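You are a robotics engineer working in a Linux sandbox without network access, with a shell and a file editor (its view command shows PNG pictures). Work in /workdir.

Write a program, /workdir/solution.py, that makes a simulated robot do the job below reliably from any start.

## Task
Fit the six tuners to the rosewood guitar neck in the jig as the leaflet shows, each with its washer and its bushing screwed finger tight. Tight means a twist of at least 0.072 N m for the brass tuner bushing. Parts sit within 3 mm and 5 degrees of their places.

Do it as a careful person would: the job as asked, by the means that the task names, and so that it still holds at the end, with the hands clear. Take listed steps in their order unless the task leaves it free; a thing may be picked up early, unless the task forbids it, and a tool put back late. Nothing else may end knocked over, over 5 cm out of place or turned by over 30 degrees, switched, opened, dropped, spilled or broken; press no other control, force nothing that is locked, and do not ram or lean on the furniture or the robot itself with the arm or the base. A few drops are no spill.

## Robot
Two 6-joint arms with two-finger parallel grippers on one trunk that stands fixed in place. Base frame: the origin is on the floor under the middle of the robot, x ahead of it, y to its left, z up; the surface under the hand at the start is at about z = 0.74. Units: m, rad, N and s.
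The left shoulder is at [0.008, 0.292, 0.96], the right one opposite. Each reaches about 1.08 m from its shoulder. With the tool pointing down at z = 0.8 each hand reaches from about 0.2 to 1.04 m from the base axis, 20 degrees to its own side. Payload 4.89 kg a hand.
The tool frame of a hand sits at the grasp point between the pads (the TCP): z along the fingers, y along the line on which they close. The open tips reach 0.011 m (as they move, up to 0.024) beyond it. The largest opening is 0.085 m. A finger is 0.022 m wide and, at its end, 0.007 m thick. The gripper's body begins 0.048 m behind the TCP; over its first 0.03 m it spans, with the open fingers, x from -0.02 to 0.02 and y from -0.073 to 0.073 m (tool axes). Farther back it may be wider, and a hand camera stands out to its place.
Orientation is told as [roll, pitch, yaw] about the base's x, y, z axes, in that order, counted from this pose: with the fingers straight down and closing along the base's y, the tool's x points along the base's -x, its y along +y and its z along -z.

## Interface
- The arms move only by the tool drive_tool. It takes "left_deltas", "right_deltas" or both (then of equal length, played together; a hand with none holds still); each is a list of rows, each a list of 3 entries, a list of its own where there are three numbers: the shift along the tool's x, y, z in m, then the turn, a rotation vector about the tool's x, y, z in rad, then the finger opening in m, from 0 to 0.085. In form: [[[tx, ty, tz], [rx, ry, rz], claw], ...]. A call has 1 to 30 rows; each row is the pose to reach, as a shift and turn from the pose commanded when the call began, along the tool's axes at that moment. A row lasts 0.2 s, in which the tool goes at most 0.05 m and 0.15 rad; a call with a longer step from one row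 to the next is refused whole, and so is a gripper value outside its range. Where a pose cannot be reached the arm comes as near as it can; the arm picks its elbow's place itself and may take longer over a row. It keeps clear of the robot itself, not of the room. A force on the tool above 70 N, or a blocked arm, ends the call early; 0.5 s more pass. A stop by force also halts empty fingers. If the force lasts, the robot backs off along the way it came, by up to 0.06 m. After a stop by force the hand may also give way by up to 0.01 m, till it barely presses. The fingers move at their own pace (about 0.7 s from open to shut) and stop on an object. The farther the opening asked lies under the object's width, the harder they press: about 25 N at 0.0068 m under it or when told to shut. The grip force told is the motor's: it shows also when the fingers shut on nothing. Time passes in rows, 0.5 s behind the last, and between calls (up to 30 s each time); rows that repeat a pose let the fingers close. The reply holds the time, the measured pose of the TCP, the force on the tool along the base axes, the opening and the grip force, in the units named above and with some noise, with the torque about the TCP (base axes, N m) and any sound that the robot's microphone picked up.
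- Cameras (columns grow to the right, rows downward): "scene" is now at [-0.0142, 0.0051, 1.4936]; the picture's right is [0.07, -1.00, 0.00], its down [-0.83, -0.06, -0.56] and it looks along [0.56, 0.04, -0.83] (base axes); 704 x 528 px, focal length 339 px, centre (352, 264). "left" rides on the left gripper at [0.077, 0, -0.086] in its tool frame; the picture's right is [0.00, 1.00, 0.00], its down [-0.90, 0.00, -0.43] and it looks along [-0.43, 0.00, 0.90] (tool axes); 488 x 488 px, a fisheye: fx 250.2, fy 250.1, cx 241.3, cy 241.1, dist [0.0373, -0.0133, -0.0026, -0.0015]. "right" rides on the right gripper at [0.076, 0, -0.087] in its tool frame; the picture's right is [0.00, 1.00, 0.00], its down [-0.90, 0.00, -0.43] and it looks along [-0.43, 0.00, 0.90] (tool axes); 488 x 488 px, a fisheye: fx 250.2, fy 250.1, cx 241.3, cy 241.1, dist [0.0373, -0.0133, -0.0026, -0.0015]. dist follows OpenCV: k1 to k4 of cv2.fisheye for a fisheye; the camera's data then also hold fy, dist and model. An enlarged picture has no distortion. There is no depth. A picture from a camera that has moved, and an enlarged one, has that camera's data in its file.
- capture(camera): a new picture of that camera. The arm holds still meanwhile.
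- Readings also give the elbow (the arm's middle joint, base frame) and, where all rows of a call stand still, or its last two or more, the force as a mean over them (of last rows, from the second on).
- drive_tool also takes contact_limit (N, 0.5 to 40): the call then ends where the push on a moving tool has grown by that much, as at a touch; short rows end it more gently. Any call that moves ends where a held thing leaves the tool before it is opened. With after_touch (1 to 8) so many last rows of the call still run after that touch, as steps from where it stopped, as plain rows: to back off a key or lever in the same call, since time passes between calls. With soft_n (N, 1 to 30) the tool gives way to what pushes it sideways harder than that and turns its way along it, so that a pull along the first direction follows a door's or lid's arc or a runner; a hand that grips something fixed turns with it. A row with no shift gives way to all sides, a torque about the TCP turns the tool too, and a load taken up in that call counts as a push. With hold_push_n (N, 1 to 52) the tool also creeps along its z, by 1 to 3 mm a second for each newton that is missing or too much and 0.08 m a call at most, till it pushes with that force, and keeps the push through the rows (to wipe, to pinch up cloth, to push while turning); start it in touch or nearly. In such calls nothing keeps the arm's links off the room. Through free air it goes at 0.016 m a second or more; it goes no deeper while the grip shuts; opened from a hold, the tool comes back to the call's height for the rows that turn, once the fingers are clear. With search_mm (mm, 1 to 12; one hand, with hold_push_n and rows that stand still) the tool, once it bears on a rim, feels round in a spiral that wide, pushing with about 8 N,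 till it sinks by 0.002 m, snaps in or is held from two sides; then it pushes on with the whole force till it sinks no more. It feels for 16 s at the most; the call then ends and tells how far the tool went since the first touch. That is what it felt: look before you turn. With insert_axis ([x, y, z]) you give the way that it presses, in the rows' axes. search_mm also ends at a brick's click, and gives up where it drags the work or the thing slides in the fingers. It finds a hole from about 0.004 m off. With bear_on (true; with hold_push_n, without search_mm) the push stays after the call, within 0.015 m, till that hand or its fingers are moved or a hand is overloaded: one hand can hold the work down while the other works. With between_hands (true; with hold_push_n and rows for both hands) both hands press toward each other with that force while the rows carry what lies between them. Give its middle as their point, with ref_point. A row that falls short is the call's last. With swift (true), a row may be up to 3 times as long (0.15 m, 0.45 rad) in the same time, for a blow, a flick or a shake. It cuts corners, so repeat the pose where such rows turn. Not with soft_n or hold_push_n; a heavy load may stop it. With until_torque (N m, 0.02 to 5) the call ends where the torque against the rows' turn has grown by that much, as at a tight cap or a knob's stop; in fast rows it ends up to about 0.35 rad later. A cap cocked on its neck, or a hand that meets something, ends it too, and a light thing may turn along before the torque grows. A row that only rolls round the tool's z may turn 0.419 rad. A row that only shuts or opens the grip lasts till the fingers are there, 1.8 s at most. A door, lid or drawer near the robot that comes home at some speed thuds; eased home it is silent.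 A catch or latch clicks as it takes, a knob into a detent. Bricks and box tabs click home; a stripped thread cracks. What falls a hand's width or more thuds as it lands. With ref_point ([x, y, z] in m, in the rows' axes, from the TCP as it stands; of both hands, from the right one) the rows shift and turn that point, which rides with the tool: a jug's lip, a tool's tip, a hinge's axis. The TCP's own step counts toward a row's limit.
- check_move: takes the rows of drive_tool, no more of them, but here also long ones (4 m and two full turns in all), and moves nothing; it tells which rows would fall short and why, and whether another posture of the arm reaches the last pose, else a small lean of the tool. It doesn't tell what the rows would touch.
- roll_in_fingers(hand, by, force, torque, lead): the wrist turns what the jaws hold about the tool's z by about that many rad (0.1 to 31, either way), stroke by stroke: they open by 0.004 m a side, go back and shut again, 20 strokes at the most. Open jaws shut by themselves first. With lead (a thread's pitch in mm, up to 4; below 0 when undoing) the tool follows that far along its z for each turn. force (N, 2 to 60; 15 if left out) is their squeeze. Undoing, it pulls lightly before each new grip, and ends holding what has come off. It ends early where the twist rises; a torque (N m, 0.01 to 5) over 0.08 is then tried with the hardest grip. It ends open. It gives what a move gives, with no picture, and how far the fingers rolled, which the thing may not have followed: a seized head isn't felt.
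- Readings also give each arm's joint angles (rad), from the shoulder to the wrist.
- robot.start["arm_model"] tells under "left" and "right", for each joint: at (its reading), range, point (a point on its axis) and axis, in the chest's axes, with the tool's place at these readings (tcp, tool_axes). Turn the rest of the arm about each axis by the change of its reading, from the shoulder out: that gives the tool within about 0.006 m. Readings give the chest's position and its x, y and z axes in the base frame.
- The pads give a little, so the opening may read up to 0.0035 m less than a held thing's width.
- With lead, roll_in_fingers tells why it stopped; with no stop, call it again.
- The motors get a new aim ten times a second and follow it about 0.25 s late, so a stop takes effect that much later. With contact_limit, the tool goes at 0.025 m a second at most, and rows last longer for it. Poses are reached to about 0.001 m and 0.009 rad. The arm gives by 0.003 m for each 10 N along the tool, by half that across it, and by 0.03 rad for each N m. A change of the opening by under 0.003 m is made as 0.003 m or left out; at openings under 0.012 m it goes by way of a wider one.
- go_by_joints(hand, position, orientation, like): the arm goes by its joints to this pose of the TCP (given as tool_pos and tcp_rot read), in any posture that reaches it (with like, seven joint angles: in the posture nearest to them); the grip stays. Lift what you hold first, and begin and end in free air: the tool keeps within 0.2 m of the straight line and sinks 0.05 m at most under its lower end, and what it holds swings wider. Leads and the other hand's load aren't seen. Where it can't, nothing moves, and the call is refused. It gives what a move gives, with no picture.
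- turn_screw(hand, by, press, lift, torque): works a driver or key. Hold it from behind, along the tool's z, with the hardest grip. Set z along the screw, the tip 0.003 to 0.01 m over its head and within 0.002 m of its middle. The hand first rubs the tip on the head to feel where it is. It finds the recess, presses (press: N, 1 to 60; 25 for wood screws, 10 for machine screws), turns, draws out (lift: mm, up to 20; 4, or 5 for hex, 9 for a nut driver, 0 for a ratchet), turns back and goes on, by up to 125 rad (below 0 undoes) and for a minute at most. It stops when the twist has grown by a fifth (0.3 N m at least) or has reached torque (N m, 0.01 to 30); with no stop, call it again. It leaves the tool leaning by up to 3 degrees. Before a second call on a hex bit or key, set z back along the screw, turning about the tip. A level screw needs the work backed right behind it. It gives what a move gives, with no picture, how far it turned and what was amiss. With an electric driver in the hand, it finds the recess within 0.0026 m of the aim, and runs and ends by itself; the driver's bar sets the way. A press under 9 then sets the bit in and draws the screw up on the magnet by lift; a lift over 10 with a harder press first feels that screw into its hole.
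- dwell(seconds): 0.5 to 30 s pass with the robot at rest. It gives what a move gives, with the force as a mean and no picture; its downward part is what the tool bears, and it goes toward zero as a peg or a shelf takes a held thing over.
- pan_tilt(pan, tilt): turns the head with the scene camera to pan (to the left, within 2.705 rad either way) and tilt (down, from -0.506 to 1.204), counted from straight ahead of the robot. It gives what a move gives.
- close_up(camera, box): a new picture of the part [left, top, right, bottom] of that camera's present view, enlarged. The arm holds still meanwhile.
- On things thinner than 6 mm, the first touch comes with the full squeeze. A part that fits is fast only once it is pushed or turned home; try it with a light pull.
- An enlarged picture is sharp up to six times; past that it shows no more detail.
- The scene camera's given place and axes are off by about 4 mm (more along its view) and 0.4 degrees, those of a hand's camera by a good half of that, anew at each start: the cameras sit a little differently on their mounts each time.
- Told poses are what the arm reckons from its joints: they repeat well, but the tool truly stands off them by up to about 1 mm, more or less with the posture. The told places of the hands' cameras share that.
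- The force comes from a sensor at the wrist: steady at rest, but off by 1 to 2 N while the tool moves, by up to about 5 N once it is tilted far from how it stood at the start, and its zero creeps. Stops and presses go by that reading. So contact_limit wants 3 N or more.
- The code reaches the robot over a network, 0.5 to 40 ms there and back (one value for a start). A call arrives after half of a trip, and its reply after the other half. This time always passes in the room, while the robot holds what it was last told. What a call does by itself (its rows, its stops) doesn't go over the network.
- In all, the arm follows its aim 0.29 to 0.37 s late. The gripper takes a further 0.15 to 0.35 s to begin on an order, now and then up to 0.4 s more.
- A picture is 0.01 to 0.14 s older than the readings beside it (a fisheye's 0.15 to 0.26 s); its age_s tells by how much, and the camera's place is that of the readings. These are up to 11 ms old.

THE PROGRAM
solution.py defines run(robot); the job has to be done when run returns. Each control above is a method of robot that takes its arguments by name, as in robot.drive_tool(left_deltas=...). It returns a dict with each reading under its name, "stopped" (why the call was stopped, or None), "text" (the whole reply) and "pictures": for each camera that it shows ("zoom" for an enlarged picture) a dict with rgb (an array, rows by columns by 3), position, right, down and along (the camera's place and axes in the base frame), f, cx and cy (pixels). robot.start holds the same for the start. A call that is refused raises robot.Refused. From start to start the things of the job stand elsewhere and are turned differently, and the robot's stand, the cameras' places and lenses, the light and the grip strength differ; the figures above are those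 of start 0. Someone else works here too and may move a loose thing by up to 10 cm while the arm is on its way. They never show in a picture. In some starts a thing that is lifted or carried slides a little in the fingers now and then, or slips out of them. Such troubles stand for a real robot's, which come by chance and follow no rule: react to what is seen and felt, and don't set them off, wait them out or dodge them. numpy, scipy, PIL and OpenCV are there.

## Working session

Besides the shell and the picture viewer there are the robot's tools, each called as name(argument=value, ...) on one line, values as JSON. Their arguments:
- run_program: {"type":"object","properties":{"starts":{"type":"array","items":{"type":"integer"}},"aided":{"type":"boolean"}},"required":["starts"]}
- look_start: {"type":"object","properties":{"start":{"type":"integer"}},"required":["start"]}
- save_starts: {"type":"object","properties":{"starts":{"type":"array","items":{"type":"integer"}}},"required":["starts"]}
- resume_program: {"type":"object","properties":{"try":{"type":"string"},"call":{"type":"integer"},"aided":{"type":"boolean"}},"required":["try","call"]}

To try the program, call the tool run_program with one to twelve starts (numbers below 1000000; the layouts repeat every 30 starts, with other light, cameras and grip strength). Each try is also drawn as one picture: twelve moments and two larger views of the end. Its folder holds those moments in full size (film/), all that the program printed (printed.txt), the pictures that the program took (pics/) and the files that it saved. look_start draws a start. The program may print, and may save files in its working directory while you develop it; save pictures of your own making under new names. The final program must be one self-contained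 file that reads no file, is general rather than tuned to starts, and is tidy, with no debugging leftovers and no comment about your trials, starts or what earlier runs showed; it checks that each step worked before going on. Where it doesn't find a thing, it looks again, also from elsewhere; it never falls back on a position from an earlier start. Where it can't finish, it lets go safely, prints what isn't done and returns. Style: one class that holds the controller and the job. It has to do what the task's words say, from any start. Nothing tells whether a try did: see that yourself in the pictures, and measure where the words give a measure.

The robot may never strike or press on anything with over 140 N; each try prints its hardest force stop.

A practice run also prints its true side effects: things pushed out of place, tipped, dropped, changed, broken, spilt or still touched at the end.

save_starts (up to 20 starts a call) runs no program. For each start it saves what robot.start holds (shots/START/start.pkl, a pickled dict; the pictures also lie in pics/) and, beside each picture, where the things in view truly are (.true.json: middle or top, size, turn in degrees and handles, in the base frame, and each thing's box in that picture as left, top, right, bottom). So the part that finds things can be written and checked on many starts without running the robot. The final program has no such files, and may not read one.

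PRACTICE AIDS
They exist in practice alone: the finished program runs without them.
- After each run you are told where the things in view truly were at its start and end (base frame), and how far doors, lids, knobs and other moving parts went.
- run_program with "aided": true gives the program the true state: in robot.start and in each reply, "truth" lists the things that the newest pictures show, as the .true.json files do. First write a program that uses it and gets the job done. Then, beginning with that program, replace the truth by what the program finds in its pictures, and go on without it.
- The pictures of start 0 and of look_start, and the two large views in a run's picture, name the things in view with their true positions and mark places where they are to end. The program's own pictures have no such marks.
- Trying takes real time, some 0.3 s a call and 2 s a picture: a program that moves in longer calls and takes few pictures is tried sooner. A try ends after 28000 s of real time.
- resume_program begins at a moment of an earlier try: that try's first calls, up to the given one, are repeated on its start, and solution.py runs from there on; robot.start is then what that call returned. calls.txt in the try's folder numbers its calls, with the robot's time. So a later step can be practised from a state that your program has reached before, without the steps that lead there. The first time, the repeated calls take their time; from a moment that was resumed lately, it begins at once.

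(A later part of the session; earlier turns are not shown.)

```bash
cd /workdir && cat src/55_setup.py src/60_handling.py src/65_tuners.py src/70_neck.py
```

```text
    # ------------------------------------------------------------ getting ready

    def find_jig(self):
        """Find the jig's red plate with the head's camera, then with the left hand's."""
        middle = np.array([0.6, 0.0, self.floor + PLATE_HEIGHT])
        for pan, tilt in ((0, 1.0), (0.4, 0.9), (-0.4, 0.9), (0, 0.7)):
            for hand in (LEFT, RIGHT):
                self.park(hand, middle + [0.4, 0, 0])
            self.call("pan_tilt", pan=pan, tilt=tilt)
            view = make_view(self.call("capture", camera="scene")["pictures"]["scene"])
            for guess in find_shapes(view, [PLATE], middle, (0.4, 0.6))[:2]:
                near = self.look_down(guess.position, 0.28, 0.12)
                found = find_shapes(near, [PLATE], guess.position, 0.11)
                if found and found[0].score > 0.5:
                    self.jig = refine(found[0], [near], (5, 5, 3, 0, 0, 2), (4, 3, 2, 1))
                    return
        raise RuntimeError("the jig is nowhere to be seen")

    def on_mat(self, x, y):
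        """The point of the mat at this offset from the jig's plate."""
        return point_of(self.jig, [x, y, 0]) * [1, 1, 0] + self.floor * UP

    def calibrate_left(self):
        """Fit the left camera's place on its hand, and the jig's place, to views from several sides.
        A light touch on the plate tells its height."""
        self.make_room(LEFT, self.jig.position)
        views = []
        for turned, before, height in ((-90, 65, 70), (-90, 0, 70), (90, 65, 70), (90, 0, 70), (0, 65, 60), (0, 0, 50)):
            point = np.array([before, 0, height]) * MM
            self.travel(LEFT, pose_for(point, self.jig.position, yaw_of(self.jig.axes) + turned * DEG), WIDE)
            views.append(self.look(LEFT, self.jig.position, 0.065))
        self.set_claw({LEFT: 12 * MM})
        if not self.feel_down(LEFT, 0.045, step=MM):
            raise RuntimeError("the jig's plate is not where it was seen")
        level = self.pose(LEFT)[2] - TIP[2]
        self.lift(LEFT, 0.03)

        def scene(x):
            return [(mounted(view, x[:6]), placed(PLATE.holes, [*x[6:8], level], turn(x[8])), view.hand) for view in views]

        guess = [*self.mount[LEFT], *self.jig.position[:2], yaw_of(self.jig.axes)]
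        x, shares = fit_outlines([-paintedness(view) for view in views], scene, guess,
                                 MOUNT_SPREAD + [6 * MM, 6 * MM, DEG], MOUNT_REACHES)
        if np.median(shares) < 0.6:
            raise RuntimeError("the left camera's views of the jig do not agree")
        self.mount[LEFT] = x[:6]
        self.jig = make_thing(PLATE, np.array([*x[6:8], level]), turn(x[8]))
        self.floor = level - PLATE_HEIGHT
        self.note("jig", self.jig.position * 1000, x[8])  #dev

    def calibrate_right(self):
        """Fit the right camera's place on its hand to views of the fingers over the mat."""
        spot = self.on_mat(-0.12, -0.3) + 0.08 * UP
        self.make_room(RIGHT, spot)
        self.travel(RIGHT, pose_for(TIP, spot, self.outward(RIGHT, spot), 20 * DEG))
        views = []
        for opening in (45 * MM, 14 * MM):
            self.set_claw({RIGHT: opening})
            views.append(self.look(RIGHT, spot + 5 * MM * UP, opening / 2 + 14 * MM))

        def scene(x):
            return [(mounted(view, x[:6]), placed(finger_pads(view.opening + x[6]), *view.tool), view.hand[2:])
                    for view in views]

        x, shares = fit_outlines([greyness(view) for view in views], scene, [*self.mount[RIGHT], 0],
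                                 MOUNT_SPREAD + [0.3 * MM], MOUNT_REACHES)
        if np.mean(shares) < 0.5:
            raise RuntimeError("the right camera does not show the fingers clearly")
        self.mount[RIGHT] = x[:6]

    # ------------------------------------------------------------ finding, taking and putting

    def candidates(self, kinds, tiles):
        """Loose things of the kinds: those seen before, then those that a look at each tile shows."""
        family = FAMILIES[kinds[0].name]
        for tile in [None, *tiles]:
            if tile is not None:
                spot = self.on_mat(*tile) + kinds[0].rest * UP
                view = self.look_down(spot, 0.33, 0.15)
                self.seen = [thing for thing in self.seen
                             if not is_among(thing, family) or abs(thing.position - spot).max() > 0.12]
                self.seen += [thing for thing in find_shapes(view, family, spot, 0.135) if self.is_loose(thing)]
                self.note("seen", [(t.kind.name, t.position.round(3).tolist(), round(float(t.score), 2)) for t in self.seen])  #dev
            while any(is_among(thing, kinds) for thing in self.seen):
                yield self.seen.pop([is_among(thing, kinds) for thing in self.seen].index(True))

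    def is_loose(self, thing):
        x, y, _ = (thing.position - self.jig.position) @ self.jig.axes
        return (abs(x) > 0.045 or abs(y) > 0.075) and all(
            np.linalg.norm(thing.position - other.position) > 8 * MM for other in self.seen)

    def match(self, view, kinds, spot, half):
        return min(find_shapes(view, kinds, spot, half), default=None,
                   key=lambda thing: np.linalg.norm(thing.position - spot) - 0.1 * thing.score)

    def find(self, kinds, tiles, radius):
        """A loose thing of the kinds as seen from close above, and that view."""
        for guess in self.candidates(kinds, tiles):
            view = self.look_down(guess.position, 0.2, radius)
            thing = self.match(view, FAMILIES[guess.kind.name], guess.position, 0.03)
            if thing and is_among(thing, kinds):
                return refine(thing, [view], (2, 2, 0, 0, 0, 8), (2, 1.5, 1, 0.5)), view
        raise LookupError(f"no loose {kinds[0].name} is to be seen")

    def pinpoint(self, hand, thing, above, kinds):
        """Which of the kinds a thing is, and its place, from a slanted view and the one from above."""
        view = self.look(hand, thing.position + thing.kind.height * UP, 0.035)
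        fits = []
        for kind in kinds:
            again = self.match(view, [kind], thing.position, 0.02)
            if again:
                guess = make_thing(kind, crossing((above, thing), (view, again)), thing.axes)
                fits.append(refine(guess, [above, view], (2, 2, 3, 0, 0, 5), (2, 1.5, 1, 0.5, 0.4)))
        self.note("fits", [(t.kind.name, round((t.position[2] - self.floor) * 1000, 1), round(float(t.score), 2)) for t in fits])  #dev
        best = max(fits, key=lambda fit: fit.score, default=None)
        if best is None or best.score < 0.3:
            raise LookupError(f"the {thing.kind.name} has moved")
        for level in (self.floor, self.floor + best.kind.rest):
            if 0 < abs(best.position[2] - level) < 3 * MM:
                best.position[2] = level
                best = refine(best, [view], (1, 1, 0, 0, 0, 2), (2, 1, 0.5))
        return best

    def grasp_pose(self, hand, thing, grasp):
        spot = point_of(thing, grasp.point)
        return pose_for(grasp.at, spot, self.wrist_yaw(hand, spot, yaw_of(thing.axes) + grasp.turned), grasp.pitch)

    def can_take(self, hand, thing, grasp):
        pose = self.grasp_pose(hand, thing, grasp)
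        return self.in_reach(hand, raised(pose, grasp.hover), raised(pose, -0.012))

    def choose(self, thing, grasps):
        """The first hand, and the first of the grasps that grasps(hand) gives, that reach the thing."""
        for hand in (LEFT, RIGHT):
            self.make_room(hand, thing.position)
            for grasp in grasps(hand):
                if self.can_take(hand, thing, grasp):
                    return hand, grasp
        raise LookupError(f"the {thing.kind.name} is out of reach")

    def hover(self, hand, thing, grasp):
        self.make_room(hand, thing.position)
        self.travel(hand, raised(self.grasp_pose(hand, thing, grasp), grasp.hover), grasp.opening)

    def take(self, hand, thing, grasp):
        """Come down on a thing, grip it and lift it; returns its pose in the tool's frame."""
        pose = self.grasp_pose(hand, thing, grasp)
        self.move(hand, raised(pose, grasp.hover))
        if self.feel_down(hand, grasp.hover, step=4 * MM):
            if self.pose(hand)[2] > pose[2] + 2.5 * MM:
                raise LookupError(f"something is in the way of the {thing.kind.name}")
            self.lift(hand, MM)
        held = self.to_tool(hand, thing)
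        held.position[1] -= point_of(held, grasp.point)[1]
        self.set_claw({hand: 0.0})
        self.check_grip(hand, grasp)
        self.lift(hand, grasp.hover, step=0.02, hold=2)
        self.check_grip(hand, grasp)
        return held

    def check_grip(self, hand, grasp):
        if not grasp.width - 3.5 * MM < self.width(hand) < grasp.width + 2.5 * MM:
            raise LookupError("the fingers do not hold the part")

    def to_tool(self, hand, thing):
        pose = self.pose(hand)
        axes = tool_axes(pose)
        return make_thing(thing.kind, (thing.position - pose[:3]) @ axes, axes.T @ thing.axes, thing.score)

    def from_tool(self, hand, held):
        pose = self.pose(hand)
        axes = tool_axes(pose)
        return make_thing(held.kind, pose[:3] + axes @ held.position, axes @ held.axes, held.score)

    def in_hand(self, hand, held, radius, spread=(1.5, 0.5, 0.3, 0.3, 1, 3)):
        """The pose of a held thing in the tool's frame, as the camera sees it now."""
        thing = self.from_tool(hand, held)
        view = self.look(hand, point_of(thing, np.vstack(held.kind.edged).mean(0)), radius)
        return self.to_tool(hand, refine(thing, [view], spread, (3, 2, 1, 0.5, 0.4), view.tool[1]))

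    def carrying_pose(self, held, position, axes, near_yaw):
        """The tool pose that gives a held thing this position and these axes."""
        tool = axes @ held.axes.T
        return make_pose(position - tool @ held.position, tool, near_yaw)

    def release(self, hand, opening, height):
        self.set_claw({hand: opening})
        self.lift(hand, height, step=0.02)

    def put_down(self, hand, held, grasp, spot, yaw, pitch):
        """Set a held thing down on a spot with the tool at this yaw and pitch, and remember it there."""
        self.make_room(hand, spot)
        self.travel(hand, pose_for(grasp.at, spot + (grasp.point[2] + 12 * MM) * UP, yaw, pitch))
        self.feel_down(hand, 24 * MM, step=2 * MM)
        self.seen.insert(0, make_thing(held.kind, spot, np.eye(3)))
        self.release(hand, grasp.opening, grasp.hover)

    def free_spot(self, near, room):
        """The point of the mat nearest to a wish that has this much bare mat all round it."""
        view = self.look_down(near, 0.33, 0.16)
        bare, grid = plan_view(view, greenness(view), near, 0.15, 2 * MM)
        clear = cv2.distanceTransform(np.pad(bare > 0.5, 1).astype(np.uint8), cv2.DIST_L2, 5)[1:-1, 1:-1] * 2 * MM
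        cramped = np.maximum(0, 0.33 - np.linalg.norm((grid - self.base[LEFT])[..., :2], axis=-1))
        cost = np.linalg.norm(grid - near, axis=-1) + 30 * np.maximum(0, room - clear) + 10 * cramped
        return grid[np.unravel_index(cost.argmin(), cost.shape)]

    # ------------------------------------------------------------ the tuners

    def tuner_grasps(self, hand, tuner):
        """By the body, to set it in; failing that by the post with the hand leaning, to bring it nearer."""
        turned = 0.0 if tuner.kind is BASS else np.pi
        outward = self.outward(hand, tuner.position) - yaw_of(tuner.axes)
        by_body = make_grasp([0, 0, 5.5 * MM], turned, 0, 26 * MM, 19.5 * MM, 40 * MM)
        by_post = [make_grasp(tuner.kind.foot + 22 * MM * UP, outward + yaw * DEG, pitch * DEG, 20 * MM, 6 * MM)
                   for pitch in (20, 32, 40) for yaw in (0, 25, -25)]
        return [by_body] * (hand == LEFT) + by_post

    def fit_tuner(self, place):
        kind, turned = (BASS, 0.0) if POCKETS[place][0] < 0 else (TREBLE, np.pi)
        tuner, above = self.find([kind], TUNER_TILES, 0.05)
        hand, grasp = self.choose(tuner, lambda hand: self.tuner_grasps(hand, tuner))
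        spot = self.free_spot(self.on_mat(0, 0.13), 45 * MM) if grasp.pitch else None
        self.hover(hand, tuner, grasp)
        held = self.take(hand, self.pinpoint(hand, tuner, above, [kind]), grasp)
        if grasp.pitch:
            self.put_down(hand, held, grasp, spot, self.outward(hand, spot), grasp.pitch)
            return False
        rim, axes = point_of(self.jig, POCKETS[place]), self.jig.axes @ turn(turned)
        self.travel(LEFT, self.carrying_pose(held, rim + 12 * MM * UP, axes, 0.0))
        self.check_grip(LEFT, grasp)
        held = self.in_hand(LEFT, held, 0.03)
        self.note("held", held.position * 1000, held.score)  #dev
        self.move(LEFT, self.carrying_pose(held, rim + 2 * MM * UP, axes, 0.0), hold=2)
        self.settle(LEFT, held.position, rim + 2 * MM * UP)
        self.feel_down(LEFT, POCKET_DEPTH + 4 * MM)
        self.note("depth", (self.from_tool(LEFT, held).position - rim) * 1000)  #dev
        self.release(LEFT, grasp.opening, 45 * MM)
        views = [self.look(LEFT, rim + 5 * MM * UP, 0.035), self.look_down(rim, 0.19, 0.04)]
        tuner = refine(make_thing(kind, rim - POCKET_DEPTH * UP, axes), views, (2, 2, 2, 0, 0, 4), (4, 3, 2, 1, 0.5))
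        miss = tuner.position - rim + POCKET_DEPTH * UP
        self.note("seated", miss * 1000, wrap(yaw_of(tuner.axes) - yaw_of(axes)) / DEG, tuner.score)  #dev
        if abs(miss).max() > 1.6 * MM or tuner.score < 0.4:
            self.seen.insert(0, tuner)
            raise LookupError(f"the {kind.name} does not sit in its pocket")

    # ------------------------------------------------------------ the neck

    def lower_neck(self):
        neck, above = self.find([NECK], NECK_TILES, 0.075)
        neck = refine(neck, [above], (1, 1, 2, 0, 0, 1), (1, 0.5, 0.4))
        grasps = {}
        for hand, (along, width) in NECK_GRIPS.items():
            turned = -90 * DEG if hand == LEFT else 90 * DEG
            grasps[hand] = make_grasp([0, along, -15 * MM], turned, 0, width + 16 * MM, width, 45 * MM)
            self.travel(hand, raised(self.grasp_pose(hand, neck, grasps[hand]), 45 * MM), grasps[hand].opening)
        view = self.look(LEFT, neck.position, 0.06)
        neck = refine(neck, [above, view], (2, 2, 2, 0, 0, 1), (2, 1, 0.5, 0.4))
        self.note("neck", neck.position * 1000, yaw_of(neck.axes), neck.score)  #dev
        if neck.score < 0.5:
            raise LookupError("the neck has moved")
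        poses = {hand: self.grasp_pose(hand, neck, grasp) for hand, grasp in grasps.items()}
        if not self.drive(poses, step=4 * MM, contact_limit=4):
            raise LookupError("something is in the way of the neck")
        self.set_claw({LEFT: 0.0, RIGHT: 0.0})
        for hand, grasp in grasps.items():
            self.check_grip(hand, grasp)
        held = self.to_tool(LEFT, neck)
        seat = make_thing(NECK, point_of(self.jig, NECK_SEAT), self.jig.axes)
        over = make_thing(NECK, seat.position + 33 * MM * UP, seat.axes)
        self.carry_neck(neck, make_thing(NECK, neck.position + (over.position - neck.position + 8 * MM) * UP, neck.axes))
        self.carry_neck(self.from_tool(LEFT, held), make_thing(NECK, over.position + 8 * MM * UP, over.axes))
        for _ in range(4):
            neck = self.from_tool(LEFT, held)
            view = self.look(LEFT, point_of(neck, [0, -0.022, 0]), 0.04)
            neck = refine(neck, [view], (2, 2, 2, 0.3, 1, 0.5), (3, 2, 1, 0.5, 0.4))
            held = self.to_tool(LEFT, neck)
            miss = neck.position - over.position
            self.note("neck miss", miss * 1000, Rotation.from_matrix(neck.axes @ over.axes.T).as_rotvec() * 1000, neck.score)  #dev
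            if np.linalg.norm(miss[:2]) < 0.6 * MM and abs(miss[2]) < 2 * MM:
                break
            self.carry_neck(neck, over)
        self.drive({hand: raised(self.aim[hand], -0.038) for hand in grasps}, step=1.5 * MM, contact_limit=8)
        self.note("neck down", (self.from_tool(LEFT, held).position - seat.position) * 1000)  #dev
        self.set_claw({hand: grasp.opening for hand, grasp in grasps.items()})
        self.drive({hand: raised(self.aim[hand], 0.05) for hand in grasps}, step=0.02)
        view = self.look_down(seat.position, 0.19, 0.07)

    def carry_neck(self, neck, goal):
        """Move both hands so that the neck between them goes from one pose to another, kept level."""
        turned = wrap(yaw_of(goal.axes) - yaw_of(neck.axes))
        goals = {hand: np.r_[goal.position + turn(turned) @ (aim[:3] - neck.position), aim[3:] + [turned, 0, 0]]
                 for hand, aim in self.aim.items()}
        if not self.drive(goals, step=0.015, hold=3):
            raise RuntimeError("the neck was stopped on its way")
```

```bash
cd /workdir && cat src/75_washers.py src/80_bushings.py src/85_job.py src/90_run.py; echo ------; cat devtail.py build.py tr.sh; echo -----; cat x.py; echo ----; cat dm.py; ls runs
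```

```text
    # ------------------------------------------------------------ the washers

    def fit_washer(self, place):
        washer, above = self.find([WASHER], FRONT_TILES, 0.03)
        washer.axes = self.jig.axes
        hand, grasp = self.choose(washer, lambda _: [make_grasp([0, 0, -2 * MM], turned * DEG, 0, 21 * MM, 14.5 * MM)
                                                     for turned in (-90, 90)])
        self.hover(hand, washer, grasp)
        held = self.take(hand, self.pinpoint(hand, washer, above, [WASHER]), grasp)
        seat = make_thing(SEAT, point_of(self.jig, NECK_SEAT + HOLES[place]), np.eye(3))
        yaw = self.aim[hand][3]
        self.travel(hand, pose_for(held.position, seat.position + 35 * MM * UP, yaw))
        self.check_grip(hand, grasp)
        was = held.position  #dev
        held = self.in_hand(hand, held, 0.015)
        self.note("held", was * 1000, held.position * 1000, held.score)  #dev
        was = seat.position  #dev
        seat = refine(seat, [self.look(hand, seat.position, 0.015)], (1.5, 1.5, 0, 0, 0, 0), (2, 1, 0.5, 0.4))
        self.note("seat", (seat.position - was) * 1000, seat.score)  #dev
        self.move(hand, pose_for(held.position, seat.position + 17 * MM * UP, yaw), hold=2)
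        self.settle(hand, held.position, seat.position + 17 * MM * UP)
        self.feel_down(hand, 20 * MM, step=2 * MM)
        self.note("down", (self.from_tool(hand, held).position - seat.position) * 1000)  #dev
        self.release(hand, grasp.opening, 30 * MM)
        self.look_down(seat.position, 0.16, 0.015)

    # ------------------------------------------------------------ the bushings

    def clutter(self, bushing, view):
        """A plan, in half millimetres, of what stands round a bushing above the ground that it lies on."""
        own = silhouette(view, placed(bushing.kind.solid, bushing.position, bushing.axes)).astype(np.float32)
        plan, grid = plan_view(view, np.dstack([greenness(view), brassiness(view), own]),
                               bushing.position + 4 * MM * UP, 0.04, 0.5 * MM)
        green, brass = plan[..., 0], plan[..., 1]
        others = 1 - cv2.dilate(plan[..., 2], np.ones((9, 9), np.uint8))
        if np.average(green, weights=cv2.dilate(plan[..., 2], np.ones((15, 15), np.uint8)) * others) < 0.5:
            return np.maximum(green, brass) * others, grid
        narrow = cv2.morphologyEx(1 - green, cv2.MORPH_TOPHAT, np.ones((36, 36), np.uint8))
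        return np.maximum(narrow, brass) * others, grid

    def bushing_grasps(self, hand, bushing, above):
        """Grasps of a loose bushing, the best first: square on it, clear of its neighbours and the jig."""
        clutter, grid = self.clutter(bushing, above)
        lying = is_among(bushing, LYING)
        rated = []
        for turned in np.arange(0, 360, 15):
            askew = abs((turned + 45) % 90 - 45) if lying else abs(turned % 60 - 30)
            endwise = lying and (turned + 45) % 180 >= 90
            point = np.array([-4.5 * MM * (endwise or askew > 20 and lying), 0, 6 * MM])
            places = [(0, TIP + np.array([shift, 0, -5]) * MM) for shift in (-9, -7, -5, 0, 5, 7, 9)]
            places += [(pitch * DEG, pad_corner(pitch * DEG, 5.3 * MM)) for pitch in (18, 30, 42)]
            for pitch, at in places:
                grasp = make_grasp(point, turned * DEG, pitch, (19 + askew / 15) * MM, 14 * MM, at=at)
                pose = self.grasp_pose(hand, bushing, grasp)
                if not 0.27 < self.distance(hand, pose[:3] - 0.21 * tool_axes(pose)[:, 2]) < 0.92:
                    continue
                fingers, links = placed([FINGER_POINTS, LINK_POINTS], pose[:3], tool_axes(pose))
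                low = fingers[fingers[:, 2] < self.floor + 13 * MM]
                crowded = map_coordinates(clutter, (low - grid[0, 0])[:, :2].T / (0.5 * MM), order=1).mean()
                cost = 150 * crowded + 10 * self.in_jig(np.vstack([fingers, links])).any() + askew / 15 + 0.5 * endwise
                cost += 4 * pitch if pitch else (at[0] / (8 * MM)) ** 4 + 0.1 * abs(at[0] + 5 * MM * (not lying)) / MM
                rated.append((cost + self.setbacks * self.dice.random(), grasp))
        rated.sort(key=lambda pair: pair[0])
        self.note("grasps", hand, [(round(c, 1), round(g.turned / DEG), round(g.pitch / DEG), round(g.at[0] * 1000)) for c, g in rated[:4]])  #dev
        return [grasp for _, grasp in rated[:15]]

    def in_jig(self, points):
        """Which points lie in the room that the jig, the neck and the tuners take up."""
        x, y, z = ((points - self.jig.position) @ self.jig.axes).T
        return (z < 35 * MM) & (y < 0.09) & (abs(x) < np.where((y > -0.07) & (z > -5 * MM), 62 * MM, 44 * MM))

    def lay_ready(self, bushing, above):
        """Bring a bushing a step nearer to lying on free mat with its head toward the left."""
        hand, grasp = self.choose(bushing, lambda hand: self.bushing_grasps(hand, bushing, above))
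        if hand == RIGHT:
            spot = self.free_spot(self.on_mat(-0.11, -0.13), 22 * MM)
        else:
            spot = self.staging_spot()
        self.hover(hand, bushing, grasp)
        bushing = self.pinpoint(hand, bushing, above, LYING if is_among(bushing, LYING) else STANDING)
        held = self.take(hand, bushing, grasp)
        yaw, pitch = self.outward(hand, spot), grasp.pitch
        if hand == LEFT and not pitch:
            if is_among(bushing, LYING):
                yaw = self.wrist_yaw(hand, spot, 90 * DEG + grasp.turned)
            else:
                yaw, pitch = 90 * DEG, 72 * DEG
        self.put_down(hand, held, grasp, spot, yaw, pitch)

    def staging_spot(self):
        if self.staging is None:
            self.staging = self.free_spot(self.on_mat(0, 0.15), 45 * MM)
        return self.staging

    def set_bushing(self, place):
        """Take a lying bushing with the hand leaning, swing it upright and let it down over a post."""
        bushing, above = self.find(BUSHINGS, FRONT_TILES, 0.04)
        if (self.staging is None or np.linalg.norm(bushing.position - self.staging) > 0.025
                or not is_among(bushing, LYING) or abs(wrap(yaw_of(bushing.axes) - 90 * DEG)) > 25 * DEG):
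            self.lay_ready(bushing, above)
            return False
        self.travel(LEFT, pose_for(TIP, bushing.position + 30 * MM * UP, 0.0), 19 * MM)
        bushing = self.pinpoint(LEFT, bushing, above, LYING)
        grasp = make_grasp(bushing.kind.head, np.pi, -45 * DEG, 19 * MM, 14 * MM, at=pad_corner(-45 * DEG, 5.5 * MM))
        self.hover(LEFT, bushing, grasp)
        self.look(LEFT, bushing.position, 0.02)  #dev
        held = self.take(LEFT, bushing, grasp)
        self.look(LEFT, self.from_tool(LEFT, held).position, 0.012)  #dev
        held = make_thing(HELD, point_of(held, held.kind.head), held.axes @ held.kind.frame)
        upright = self.jig.axes @ turn(-90 * DEG)
        top = point_of(self.jig, NECK_SEAT + HOLES[place]) + POST_HEIGHT * UP
        pose = self.carrying_pose(held, top + 25 * MM * UP, upright, 90 * DEG)
        camera = pose[:3] + tool_axes(pose) @ self.mount[LEFT][:3]
        pose[:2] += (top - camera)[:2]
        self.note("pose", pose, held.position, held.axes)  #dev
        self.lift(LEFT, 0.06)
        self.travel(LEFT, pose)
        self.check_grip(LEFT, grasp)
        was = top  #dev
        top = find_circles(self.look(LEFT, top, 0.012), top, [2.2 * MM, 3 * MM], 2.5 * MM)
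        self.note("top", (top - was) * 1000)  #dev
        self.look(LEFT, self.from_tool(LEFT, held).position, 0.012)  #dev
        self.keep("held", held.position, held.axes, top)  #dev
        self.stash = (held, top, grasp, upright)  #dev
        self.checkpoint("over")  #dev

    # ------------------------------------------------------------ the job

    def insist(self, step, *place):
        """Repeat a step until it tells that it is done."""
        if (step.__name__, place) in self.done: return  #dev
        for _ in range(8):
            self.checkpoint((step.__name__, place))  #dev
            try:
                if step(*place) is not False:
                    self.done.append((step.__name__, place))  #dev
                    return
            except (LookupError, RuntimeError) as trouble:
                self.note("TROUBLE", trouble)  #dev
                self.recover()
        raise RuntimeError("gave up")

    def recover(self):
        for hand in (LEFT, RIGHT):
            if self.claw[hand] == 0:
                self.set_claw({hand: 30 * MM})

    def work(self):
        self.insist(self.find_jig)
        self.insist(self.calibrate_left)
        self.insist(self.calibrate_right)
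        for place in range(6):
            self.insist(self.fit_tuner, place)
        self.insist(self.lower_neck)
        for place in range(6):
            self.insist(self.fit_washer, place)
        self.checkpoint("end")  #dev


def run(robot):
    TunerFitter(robot).work()
------


# ======================================================== development harness
import pickle, base64, zlib, os, time, traceback
np.set_printoptions(precision=4, suppress=True, linewidth=200)
_trace = open('trace.txt', 'w')
def _say(*a): print(*a, file=_trace, flush=True)
os.makedirs('dbg', exist_ok=True)
_count = [0]
def _dump(o): return zlib.compress(pickle.dumps(o), 1)
_fit = fit_outlines
def fit_outlines(images, scene, guess, spread, reaches, **k):
    x, shares = _fit(images, scene, guess, spread, reaches, **k)
    ims = {}
    for view, parts, hiding in scene(x):
        im = ims.setdefault(id(view.rgb), view.rgb.copy())
        a, b, s, n = outline(view, parts, hiding, 4); uv = project(view, np.vstack(parts))
        for u, v in np.round(uv[a] + (uv[b] - uv[a]) * s[:, None]).astype(int):
            if 0 <= u < im.shape[1] and 0 <= v < im.shape[0]: im[v, u] = (255, 0, 255)
    _count[0] += 1
    cv2.imwrite(f'dbg/{_calls[0]:04d}_{_count[0]}.jpg', np.hstack(list(ims.values()))[..., ::-1], [1, 92])
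    _say(f'   fit {_calls[0]:04d}_{_count[0]}', np.round((x - np.array(guess)) * 1000, 2), np.round(shares, 2))
    return x, shares
_calls = [0]
class Dev(TunerFitter):
    def call(self, name, **a):
        _calls[0] += 1
        r = super().call(name, **a)
        o = {k: v for k, v in a.items() if 'deltas' not in k and k != 'box'}
        line = f'{_calls[0]} {self.now["clock"]} {name} {o or ""}'
        for h in (LEFT, RIGHT):
            if name != 'check_move' and (h + '_deltas' in a or a.get('hand') == h):
                n = self.now
                line += f' {h[0]} {np.round(self.pose(h) * 1000, 1)} w{n[h + "_width"] * 1000:.1f} g{n[h + "_finger_force"]} F{n[h + "_wrist_force"]} M{n[h + "_moment"]}'
        extra = [l for l in r['text'].split('\n') if not l.startswith(('clock', 'left_', 'right_', 'chest', 'head pan', 'left joints', 'right joints'))]
        if name not in ('close_up', 'capture'): line += ' | ' + ' '.join(extra)[:430].replace('the force on the tool changed by as much as was asked; the commanded pose now lies on the row\'s line, as far along as the tool got', 'TOUCH')
        _say(line)
        if name == 'close_up' and r.get('truth'): _say('T', [(t['name'][-7:], t['centre'], t['yaw'], t['tilt'], t['foot_top_z']) for t in r['truth'] if ('bushing' in t['name'] or 'washer' in t['name']) and t['centre'][2] > .78])
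        return r
    def look(self, *a):
        v = super().look(*a)
        open(f'dbg/{_calls[0]:04d}.view', 'wb').write(_dump(v))
        return v
    def note(self, *a): _say('>>', *a)
    def keep(self, name, *o): open(f'dbg/{name}.pkl', 'wb').write(_dump(o))
    def checkpoint(self, name):
        st = {k: v for k, v in vars(self).items() if k not in ('robot', 'now')}
        st['lens'] = {h: {**l, 'rgb': np.zeros((l['rgb'].shape[0], 0))} for h, l in self.lens.items()}
        f = open(f'dbg/{_calls[0]:04d}.state', 'wb'); p = _P(f); p.dump((st, _calls[0])); f.close()
        _say('== checkpoint', _calls[0], name)
_KINDS = {v.name: v for v in list(globals().values()) if isinstance(v, SimpleNamespace) and hasattr(v, 'tint')}
class _P(pickle.Pickler):
    def persistent_id(self, o): return o.name if isinstance(o, SimpleNamespace) and hasattr(o, 'tint') else None
class _U(pickle.Unpickler):
    def persistent_load(self, n): return _KINDS[n]
def run(robot):
    import io
    if _STATE:
        job = Dev.__new__(Dev); st, _calls[0] = _U(io.BytesIO(base64.b64decode(_STATE))).load()
        vars(job).update(staging=None, setbacks=0, dice=np.random.default_rng(0)); vars(job).update(st); job.robot = robot; job.now = robot.start
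        if 'left_tool_pos' not in job.now: job.now = robot.dwell(seconds=0.5)
    else: job = Dev(robot)
    try: _MAIN(job)
    except Exception: _say(traceback.format_exc()); raise
def _MAIN(job): job.work()
"""build.py [final | state-file] [extra.py]"""
import sys,glob,base64,re
src=''.join(open(f).read() for f in sorted(glob.glob('/workdir/src/*.py')))
a=sys.argv[1:]
if a[:1]==['final']:
    out=''.join(l for l in src.splitlines(True) if not l.rstrip().endswith('#dev'))
else:
    st=[x for x in a if x.endswith('.state')]; ex=[x for x in a if x.endswith('.py')]
    out=src+open('/workdir/devtail.py').read()+'_STATE=%r\n'%(base64.b64encode(open(st[0],'rb').read()).decode() if st else '')+''.join(open(x).read() for x in ex)
compile(out,'solution.py','exec'); open('/workdir/solution.py','w').write(out); print(len(out.splitlines()),'lines')
#!/bin/bash
# tr.sh run start from to : compact trace
f=$(ls -d runs/$(printf %03d $1)_start$2 runs/$(printf %03d $1)_start$2_* 2>/dev/null | head -1)/trace.txt
awk -v a=$3 -v b=$4 '/^[0-9]+ [0-9.]+ /{n=$1} n>=a&&n<=b' $f | grep -v 'check_move  | every' | sed -E 's/ drive_tool//; s/ +/ /g; s/np\.float64\(([^)]*)\)/\1/g; s/\{.camera.: .(left|right).\}/\1/; s/\{.contact_limit.: ([0-9.]+)\}/CL\1/; s/stopped in row [0-9]+ \((left|right) hand\): //; s/\| $//' | cut -c1-${5:-200}
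-----
def _MAIN(job):
    self=job; seat=job.stash[1]-POST_HEIGHT*UP
    def yaws():
        c=job.robot.capture(camera='left')
        return [(t['yaw']) for t in c.get('truth',[]) if t['centre'][2]>.78 and 'neck' not in t['name'] and abs(t['centre'][1]-.11)<.01 and t['centre'][0]<.48]
    def mz(n=6): return np.array([job.call('dwell',seconds=0.5)['left_moment'][2] for _ in range(n)])
    for rnd in range(4):
        self.set_claw({LEFT:20*MM})
        y=(yaws()[-1]+30)*DEG; y=(y-0.5+np.pi/6)%(np.pi/3)-np.pi/6+0.5
        self.move(LEFT,pose_for(TIP,seat+3.0*MM*UP,y),hold=2); self.settle(LEFT,TIP,seat+3.0*MM*UP)
        z=mz(12); _say('>> zero',z.mean().round(3),z.std().round(3))
        self.set_claw({LEFT:0.0})
        _say('>> shut',job.width(LEFT),round(mz().mean()-z.mean(),3),yaws())
        for k in range(14):
            self.move(LEFT,self.aim[LEFT]+[0,0,0,-5*DEG,0,0],hold=0)
            first=job.now['left_moment'][2]-z.mean(); m=mz()-z.mean()
            _say('>>',round(job.pose(LEFT)[3]/DEG,1),round(first,3),m[:3].mean().round(3),m[3:].mean().round(3),job.width(LEFT),job.now['left_finger_force'],yaws())
            if job.width(LEFT)>0.0128: break
----
"""dm.py run start cols scale calls... : montage of debug fits/views"""
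from dv import *
run,s,cols,sc=int(sys.argv[1]),sys.argv[2],int(sys.argv[3]),float(sys.argv[4]); ims=[]
d=sorted(glob.glob(f'runs/{run:03d}_start{s}/dbg')+glob.glob(f'runs/{run:03d}_start{s}_*/dbg'))[0]
for c in sys.argv[5:]:
    if c.endswith('v'): got=[rd(f'{d}/{int(c[:-1]):04d}.view').rgb]
    else:
        fs=sorted(glob.glob(f'{d}/{int(c):04d}_*.jpg'),key=lambda f:int(f.split('_')[-1][:-4]))
        if fs: im=cv2.imread(fs[-1])[...,::-1]; got=[im[:,k:k+488] for k in range(0,im.shape[1],488)]
        else: got=[rd(f'{d}/{int(c):04d}.view').rgb]
    for g in got:
        g=cv2.resize(np.ascontiguousarray(g),None,fx=sc,fy=sc,interpolation=cv2.INTER_AREA); cv2.putText(g,c,(4,14),0,.5,(255,255,0),1); ims.append(g)
save('v/a.png',tile(ims,cols))
003_start0
004_start0
005_start0
006_start0
007_start0
007_start1
007_start10
007_start11
007_start2
007_start3
007_start4
007_start5
007_start6
007_start7
007_start8
007_start9
008_start0
009_start0
009_start1
009_start2
009_start21
010_start0
010_start1
011_start0
012_start0
013_start0
014_start0
015_start0
016_start0
017_start17
017_start20
017_start4
017_start8
018_start0
019_start0
020_start0
021_start0
022_start0
023_start0
024_start0
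025_start0
026_start0
```

View /workdir/start0/pics/000_scene.png

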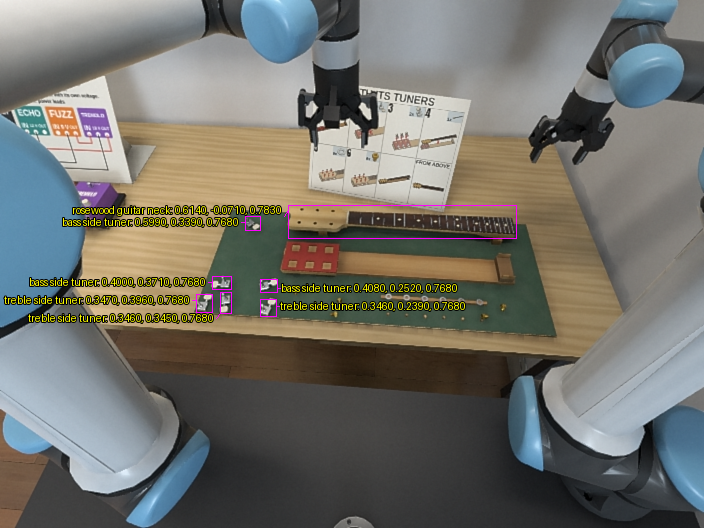

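```bash
cd /workdir && ./tr.sh 22 0 350 380 330; echo; ./tr.sh 26 0 372 600 120 | grep '>>' | head -60; nproc; free -g
```

```text
356 496.6 l [462.8 111.4 851.1 0. -2. 2. ] w22.1 g0.1 F[0.0, -0.7, -0.1] M[0.12, 0.02, -0.01] 
357 497.9 l [462.4 111.3 826.3 0. -2. 2. ] w22.1 g0.2 F[-0.1, 0.4, 0.5] M[-0.04, -0.03, 0.01] 
358 499.2 l [462.5 111.6 826.5 0. 7. -16. ] w22.1 g0.1 F[0.2, 0.0, 0.7] M[0.03, 0.03, 0.01] 
359 540.9 roll_in_fingers {'hand': 'left', 'by': 11.8, 'force': 15, 'torque': 0.1, 'lead': 0.75} l [ 463.8 111.9 826.2 -2386. -12. -7. ] w19.3 g0.1 F[0.5, -0.4, 0.3] M[0.07, 0.08, 0.0] | fingers rolled: 11.798 strokes: 5
360 540.9 close_up left
T [(' washer', [0.463, 0.111, 0.799], -101.0, 0, [0.798, 0.799]), ('bushing', [0.463, 0.111, 0.8], 134.0, 0, [0.792, 0.807])]
361 542.2 l [ 462.7 110.8 826.4 -2386. -3. 3. ] w19.3 g0.0 F[0.1, -0.4, 0.1] M[0.07, 0.02, 0.0] 
362 543.5 l [ 462.8 110.8 826.2 -2386. -11. -14. ] w19.3 g0.1 F[0.0, -0.4, 0.5] M[0.08, 0.01, -0.01] 
363 593.5 roll_in_fingers {'hand': 'left', 'by': 11.8, 'force': 15, 'torque': 0.1, 'lead': 0.75} l [ 464.2 110.7 825.9 -1616. 14. -14. ] w19.3 g0.2 F[-0.2, -0.6, 0.9] M[0.11, -0.03, -0.01] | fingers rolled: 11.798 strokes: 5
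364 593.5 close_up left
T [(' washer', [0.463, 0.111, 0.799], -102.0, 0, [0.798, 0.799]), ('bushing', [0.463, 0.111, 0.798], 178.0, 0, [0.791, 0.805])]
365 594.8 l [ 462.6 110.7 827. -1616. 0. 2. ] w19.3 g0.1 F[-0.3, -0.1, 0.7] M[0.02, -0.05, -0.02] 
366 596.1 l [ 461.9 110.6 826.9 -1616. 7. -16. ] w19.3 g0.1 F[0.3, -0.4, 0.9] M[0.09, 0.04, -0.02] 
367 597.4 l [ 462.7 110.8 826.8 -1614. 17. 21. ] w19.3 g0.2 F[-0.1, -0.2, 1.1] M[0.06, 0.0, -0.01] 
368 598.6 l [ 461.9 110.9 826.8 -1616. 7. -14. ] w19.3 g0.1 F[0.3, 0.1, 0.6] M[0.01, 0.06, -0.01] 
369 599.9 l [ 462.9 110.9 826.6 -1616. 0. 12. ] w19.3 g0.0 F[-0.2, -0.4, 1.0] M[0.06, -0.03, 0.0] 
370 601.2 l [ 461.7 110.9 826.8 -1616. 0. 21. ] w19.3 g0.0 F[0.0, -0.9, 0.7] M[0.13, -0.01, -0.02] 
371 628.0 roll_in_fingers {'hand': 'left', 'by': 11.8, 'force': 15, 'torque': 0.1, 'lead': 0.75} l [ 462.6 110.5 826.3 -2347. 14. 16. ] w18.8 g0.1 F[0.3, -0.6, 0.5] M[0.11, 0.05, -0.02] | fingers rolled: 4.014 strokes: 3 stopped: the twist at the wrist rose to the torque asked for
372 628.0 close_up left
T [(' washer', [0.463, 0.111, 0.799], -103.0, 0, [0.798, 0.799]), ('bushing', [0.463, 0.111, 0.798], -95.0, 0, [0.79, 0.805])]
th: 0.0188
left_finger_force: 0.1
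left_joint angles: [0.393, 0.312, 0.0, 2.122, 2.454, 1.578, -1.955]
left_elbow: [0.1781, 0.3639, 1.364]
right_tool_pos: [0.7, -0.4394, 1.0794]
right_tcp_rot: [-0.004, 0.004, 0.002]
right_wrist_force: [-0.3, -0.1, 0.3]
right_mean force: [-0.31, -0.19, 0.36]
right_moment: [0.01, -0.06, 0.02]
right_width: 0.0689
right_finger_force: 0.1
right_joint angles: [-0.239, 0.328, 0.0, 1.347, 1.672, 1.574, -0.243]
right_elbow: [0.1949, -0.446, 1.3618]
chest position: [0.0, -0.0001, 0.96]
chest axes: [[1.0, 0.0, 0.0], [0.0, 1.0, 0.0], [0.0, 0.0, 1.0]]
head pan, tilt: [0.002, 1.0]
fingers rolled: 4.014
strokes: 3
stopped: the twist at the wrist rose to the torque asked for {'stopped': 'the twist at the wrist rose to the torque asked for', 'clock': 628.0, 'fingers rolled': 4.014, 'strokes': 3}
== checkpoint 372 rolled

>> zero -0.002 0.004
>> shut 0.012 0.015 [-103.0, -92.0, -95.0]
>> 50.3 0.142 0.035 0.028 0.012 24.7 [-103.0, -92.0, -99.0]
>> 45.2 0.092 0.022 0.015 0.012 25.3 [-103.0, -93.0, -104.0]
>> 40.1 0.142 0.045 0.038 0.012 24.8 [-104.0, -93.0, -108.0]
>> 35.3 0.152 0.038 0.032 0.012 24.6 [-104.0, -93.0, -113.0]
>> 30.3 0.162 0.042 0.035 0.0123 25.0 [-104.0, -93.0, -117.0]
>> 25.4 0.182 0.052 0.055 0.0123 24.7 [-104.0, -93.0, -122.0]
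>> 20.3 0.202 0.058 0.058 0.0123 24.6 [-104.0, -93.0, -126.0]
>> 15.4 0.202 0.068 0.062 0.0123 24.2 [-105.0, -93.0, -131.0]
>> 10.1 0.202 0.048 0.042 0.0129 25.1 [-105.0, -93.0, -132.0]
>> zero -0.022 0.004
>> shut 0.012 0.04 [-105.0, -93.0, -132.0]
>> 13.4 0.232 0.085 0.082 0.0123 24.6 [-105.0, -93.0, -133.0]
>> 8.1 0.222 0.078 0.072 0.0129 24.8 [-105.0, -93.0, -133.0]
>> zero 0.001 0.003
>> shut 0.012 0.021 [-105.0, -93.0, -133.0]
>> 12.4 0.179 0.039 0.036 0.0123 24.9 [-106.0, -93.0, -134.0]
>> 7.3 0.189 0.062 0.056 0.0129 24.7 [-106.0, -93.0, -135.0]
>> zero -0.007 0.004
>> shut 0.012 0.022 [-106.0, -93.0, -135.0]
>> 10.2 0.228 0.064 0.058 0.0123 24.9 [-106.0, -93.0, -136.0]
>> 5.1 0.198 0.064 0.054 0.0129 25.5 [-106.0, -93.0, -136.0]
2
               total        used        free      shared  buff/cache   available
Mem:               3           0           3           0           0           3
Swap:              0           0           0
```

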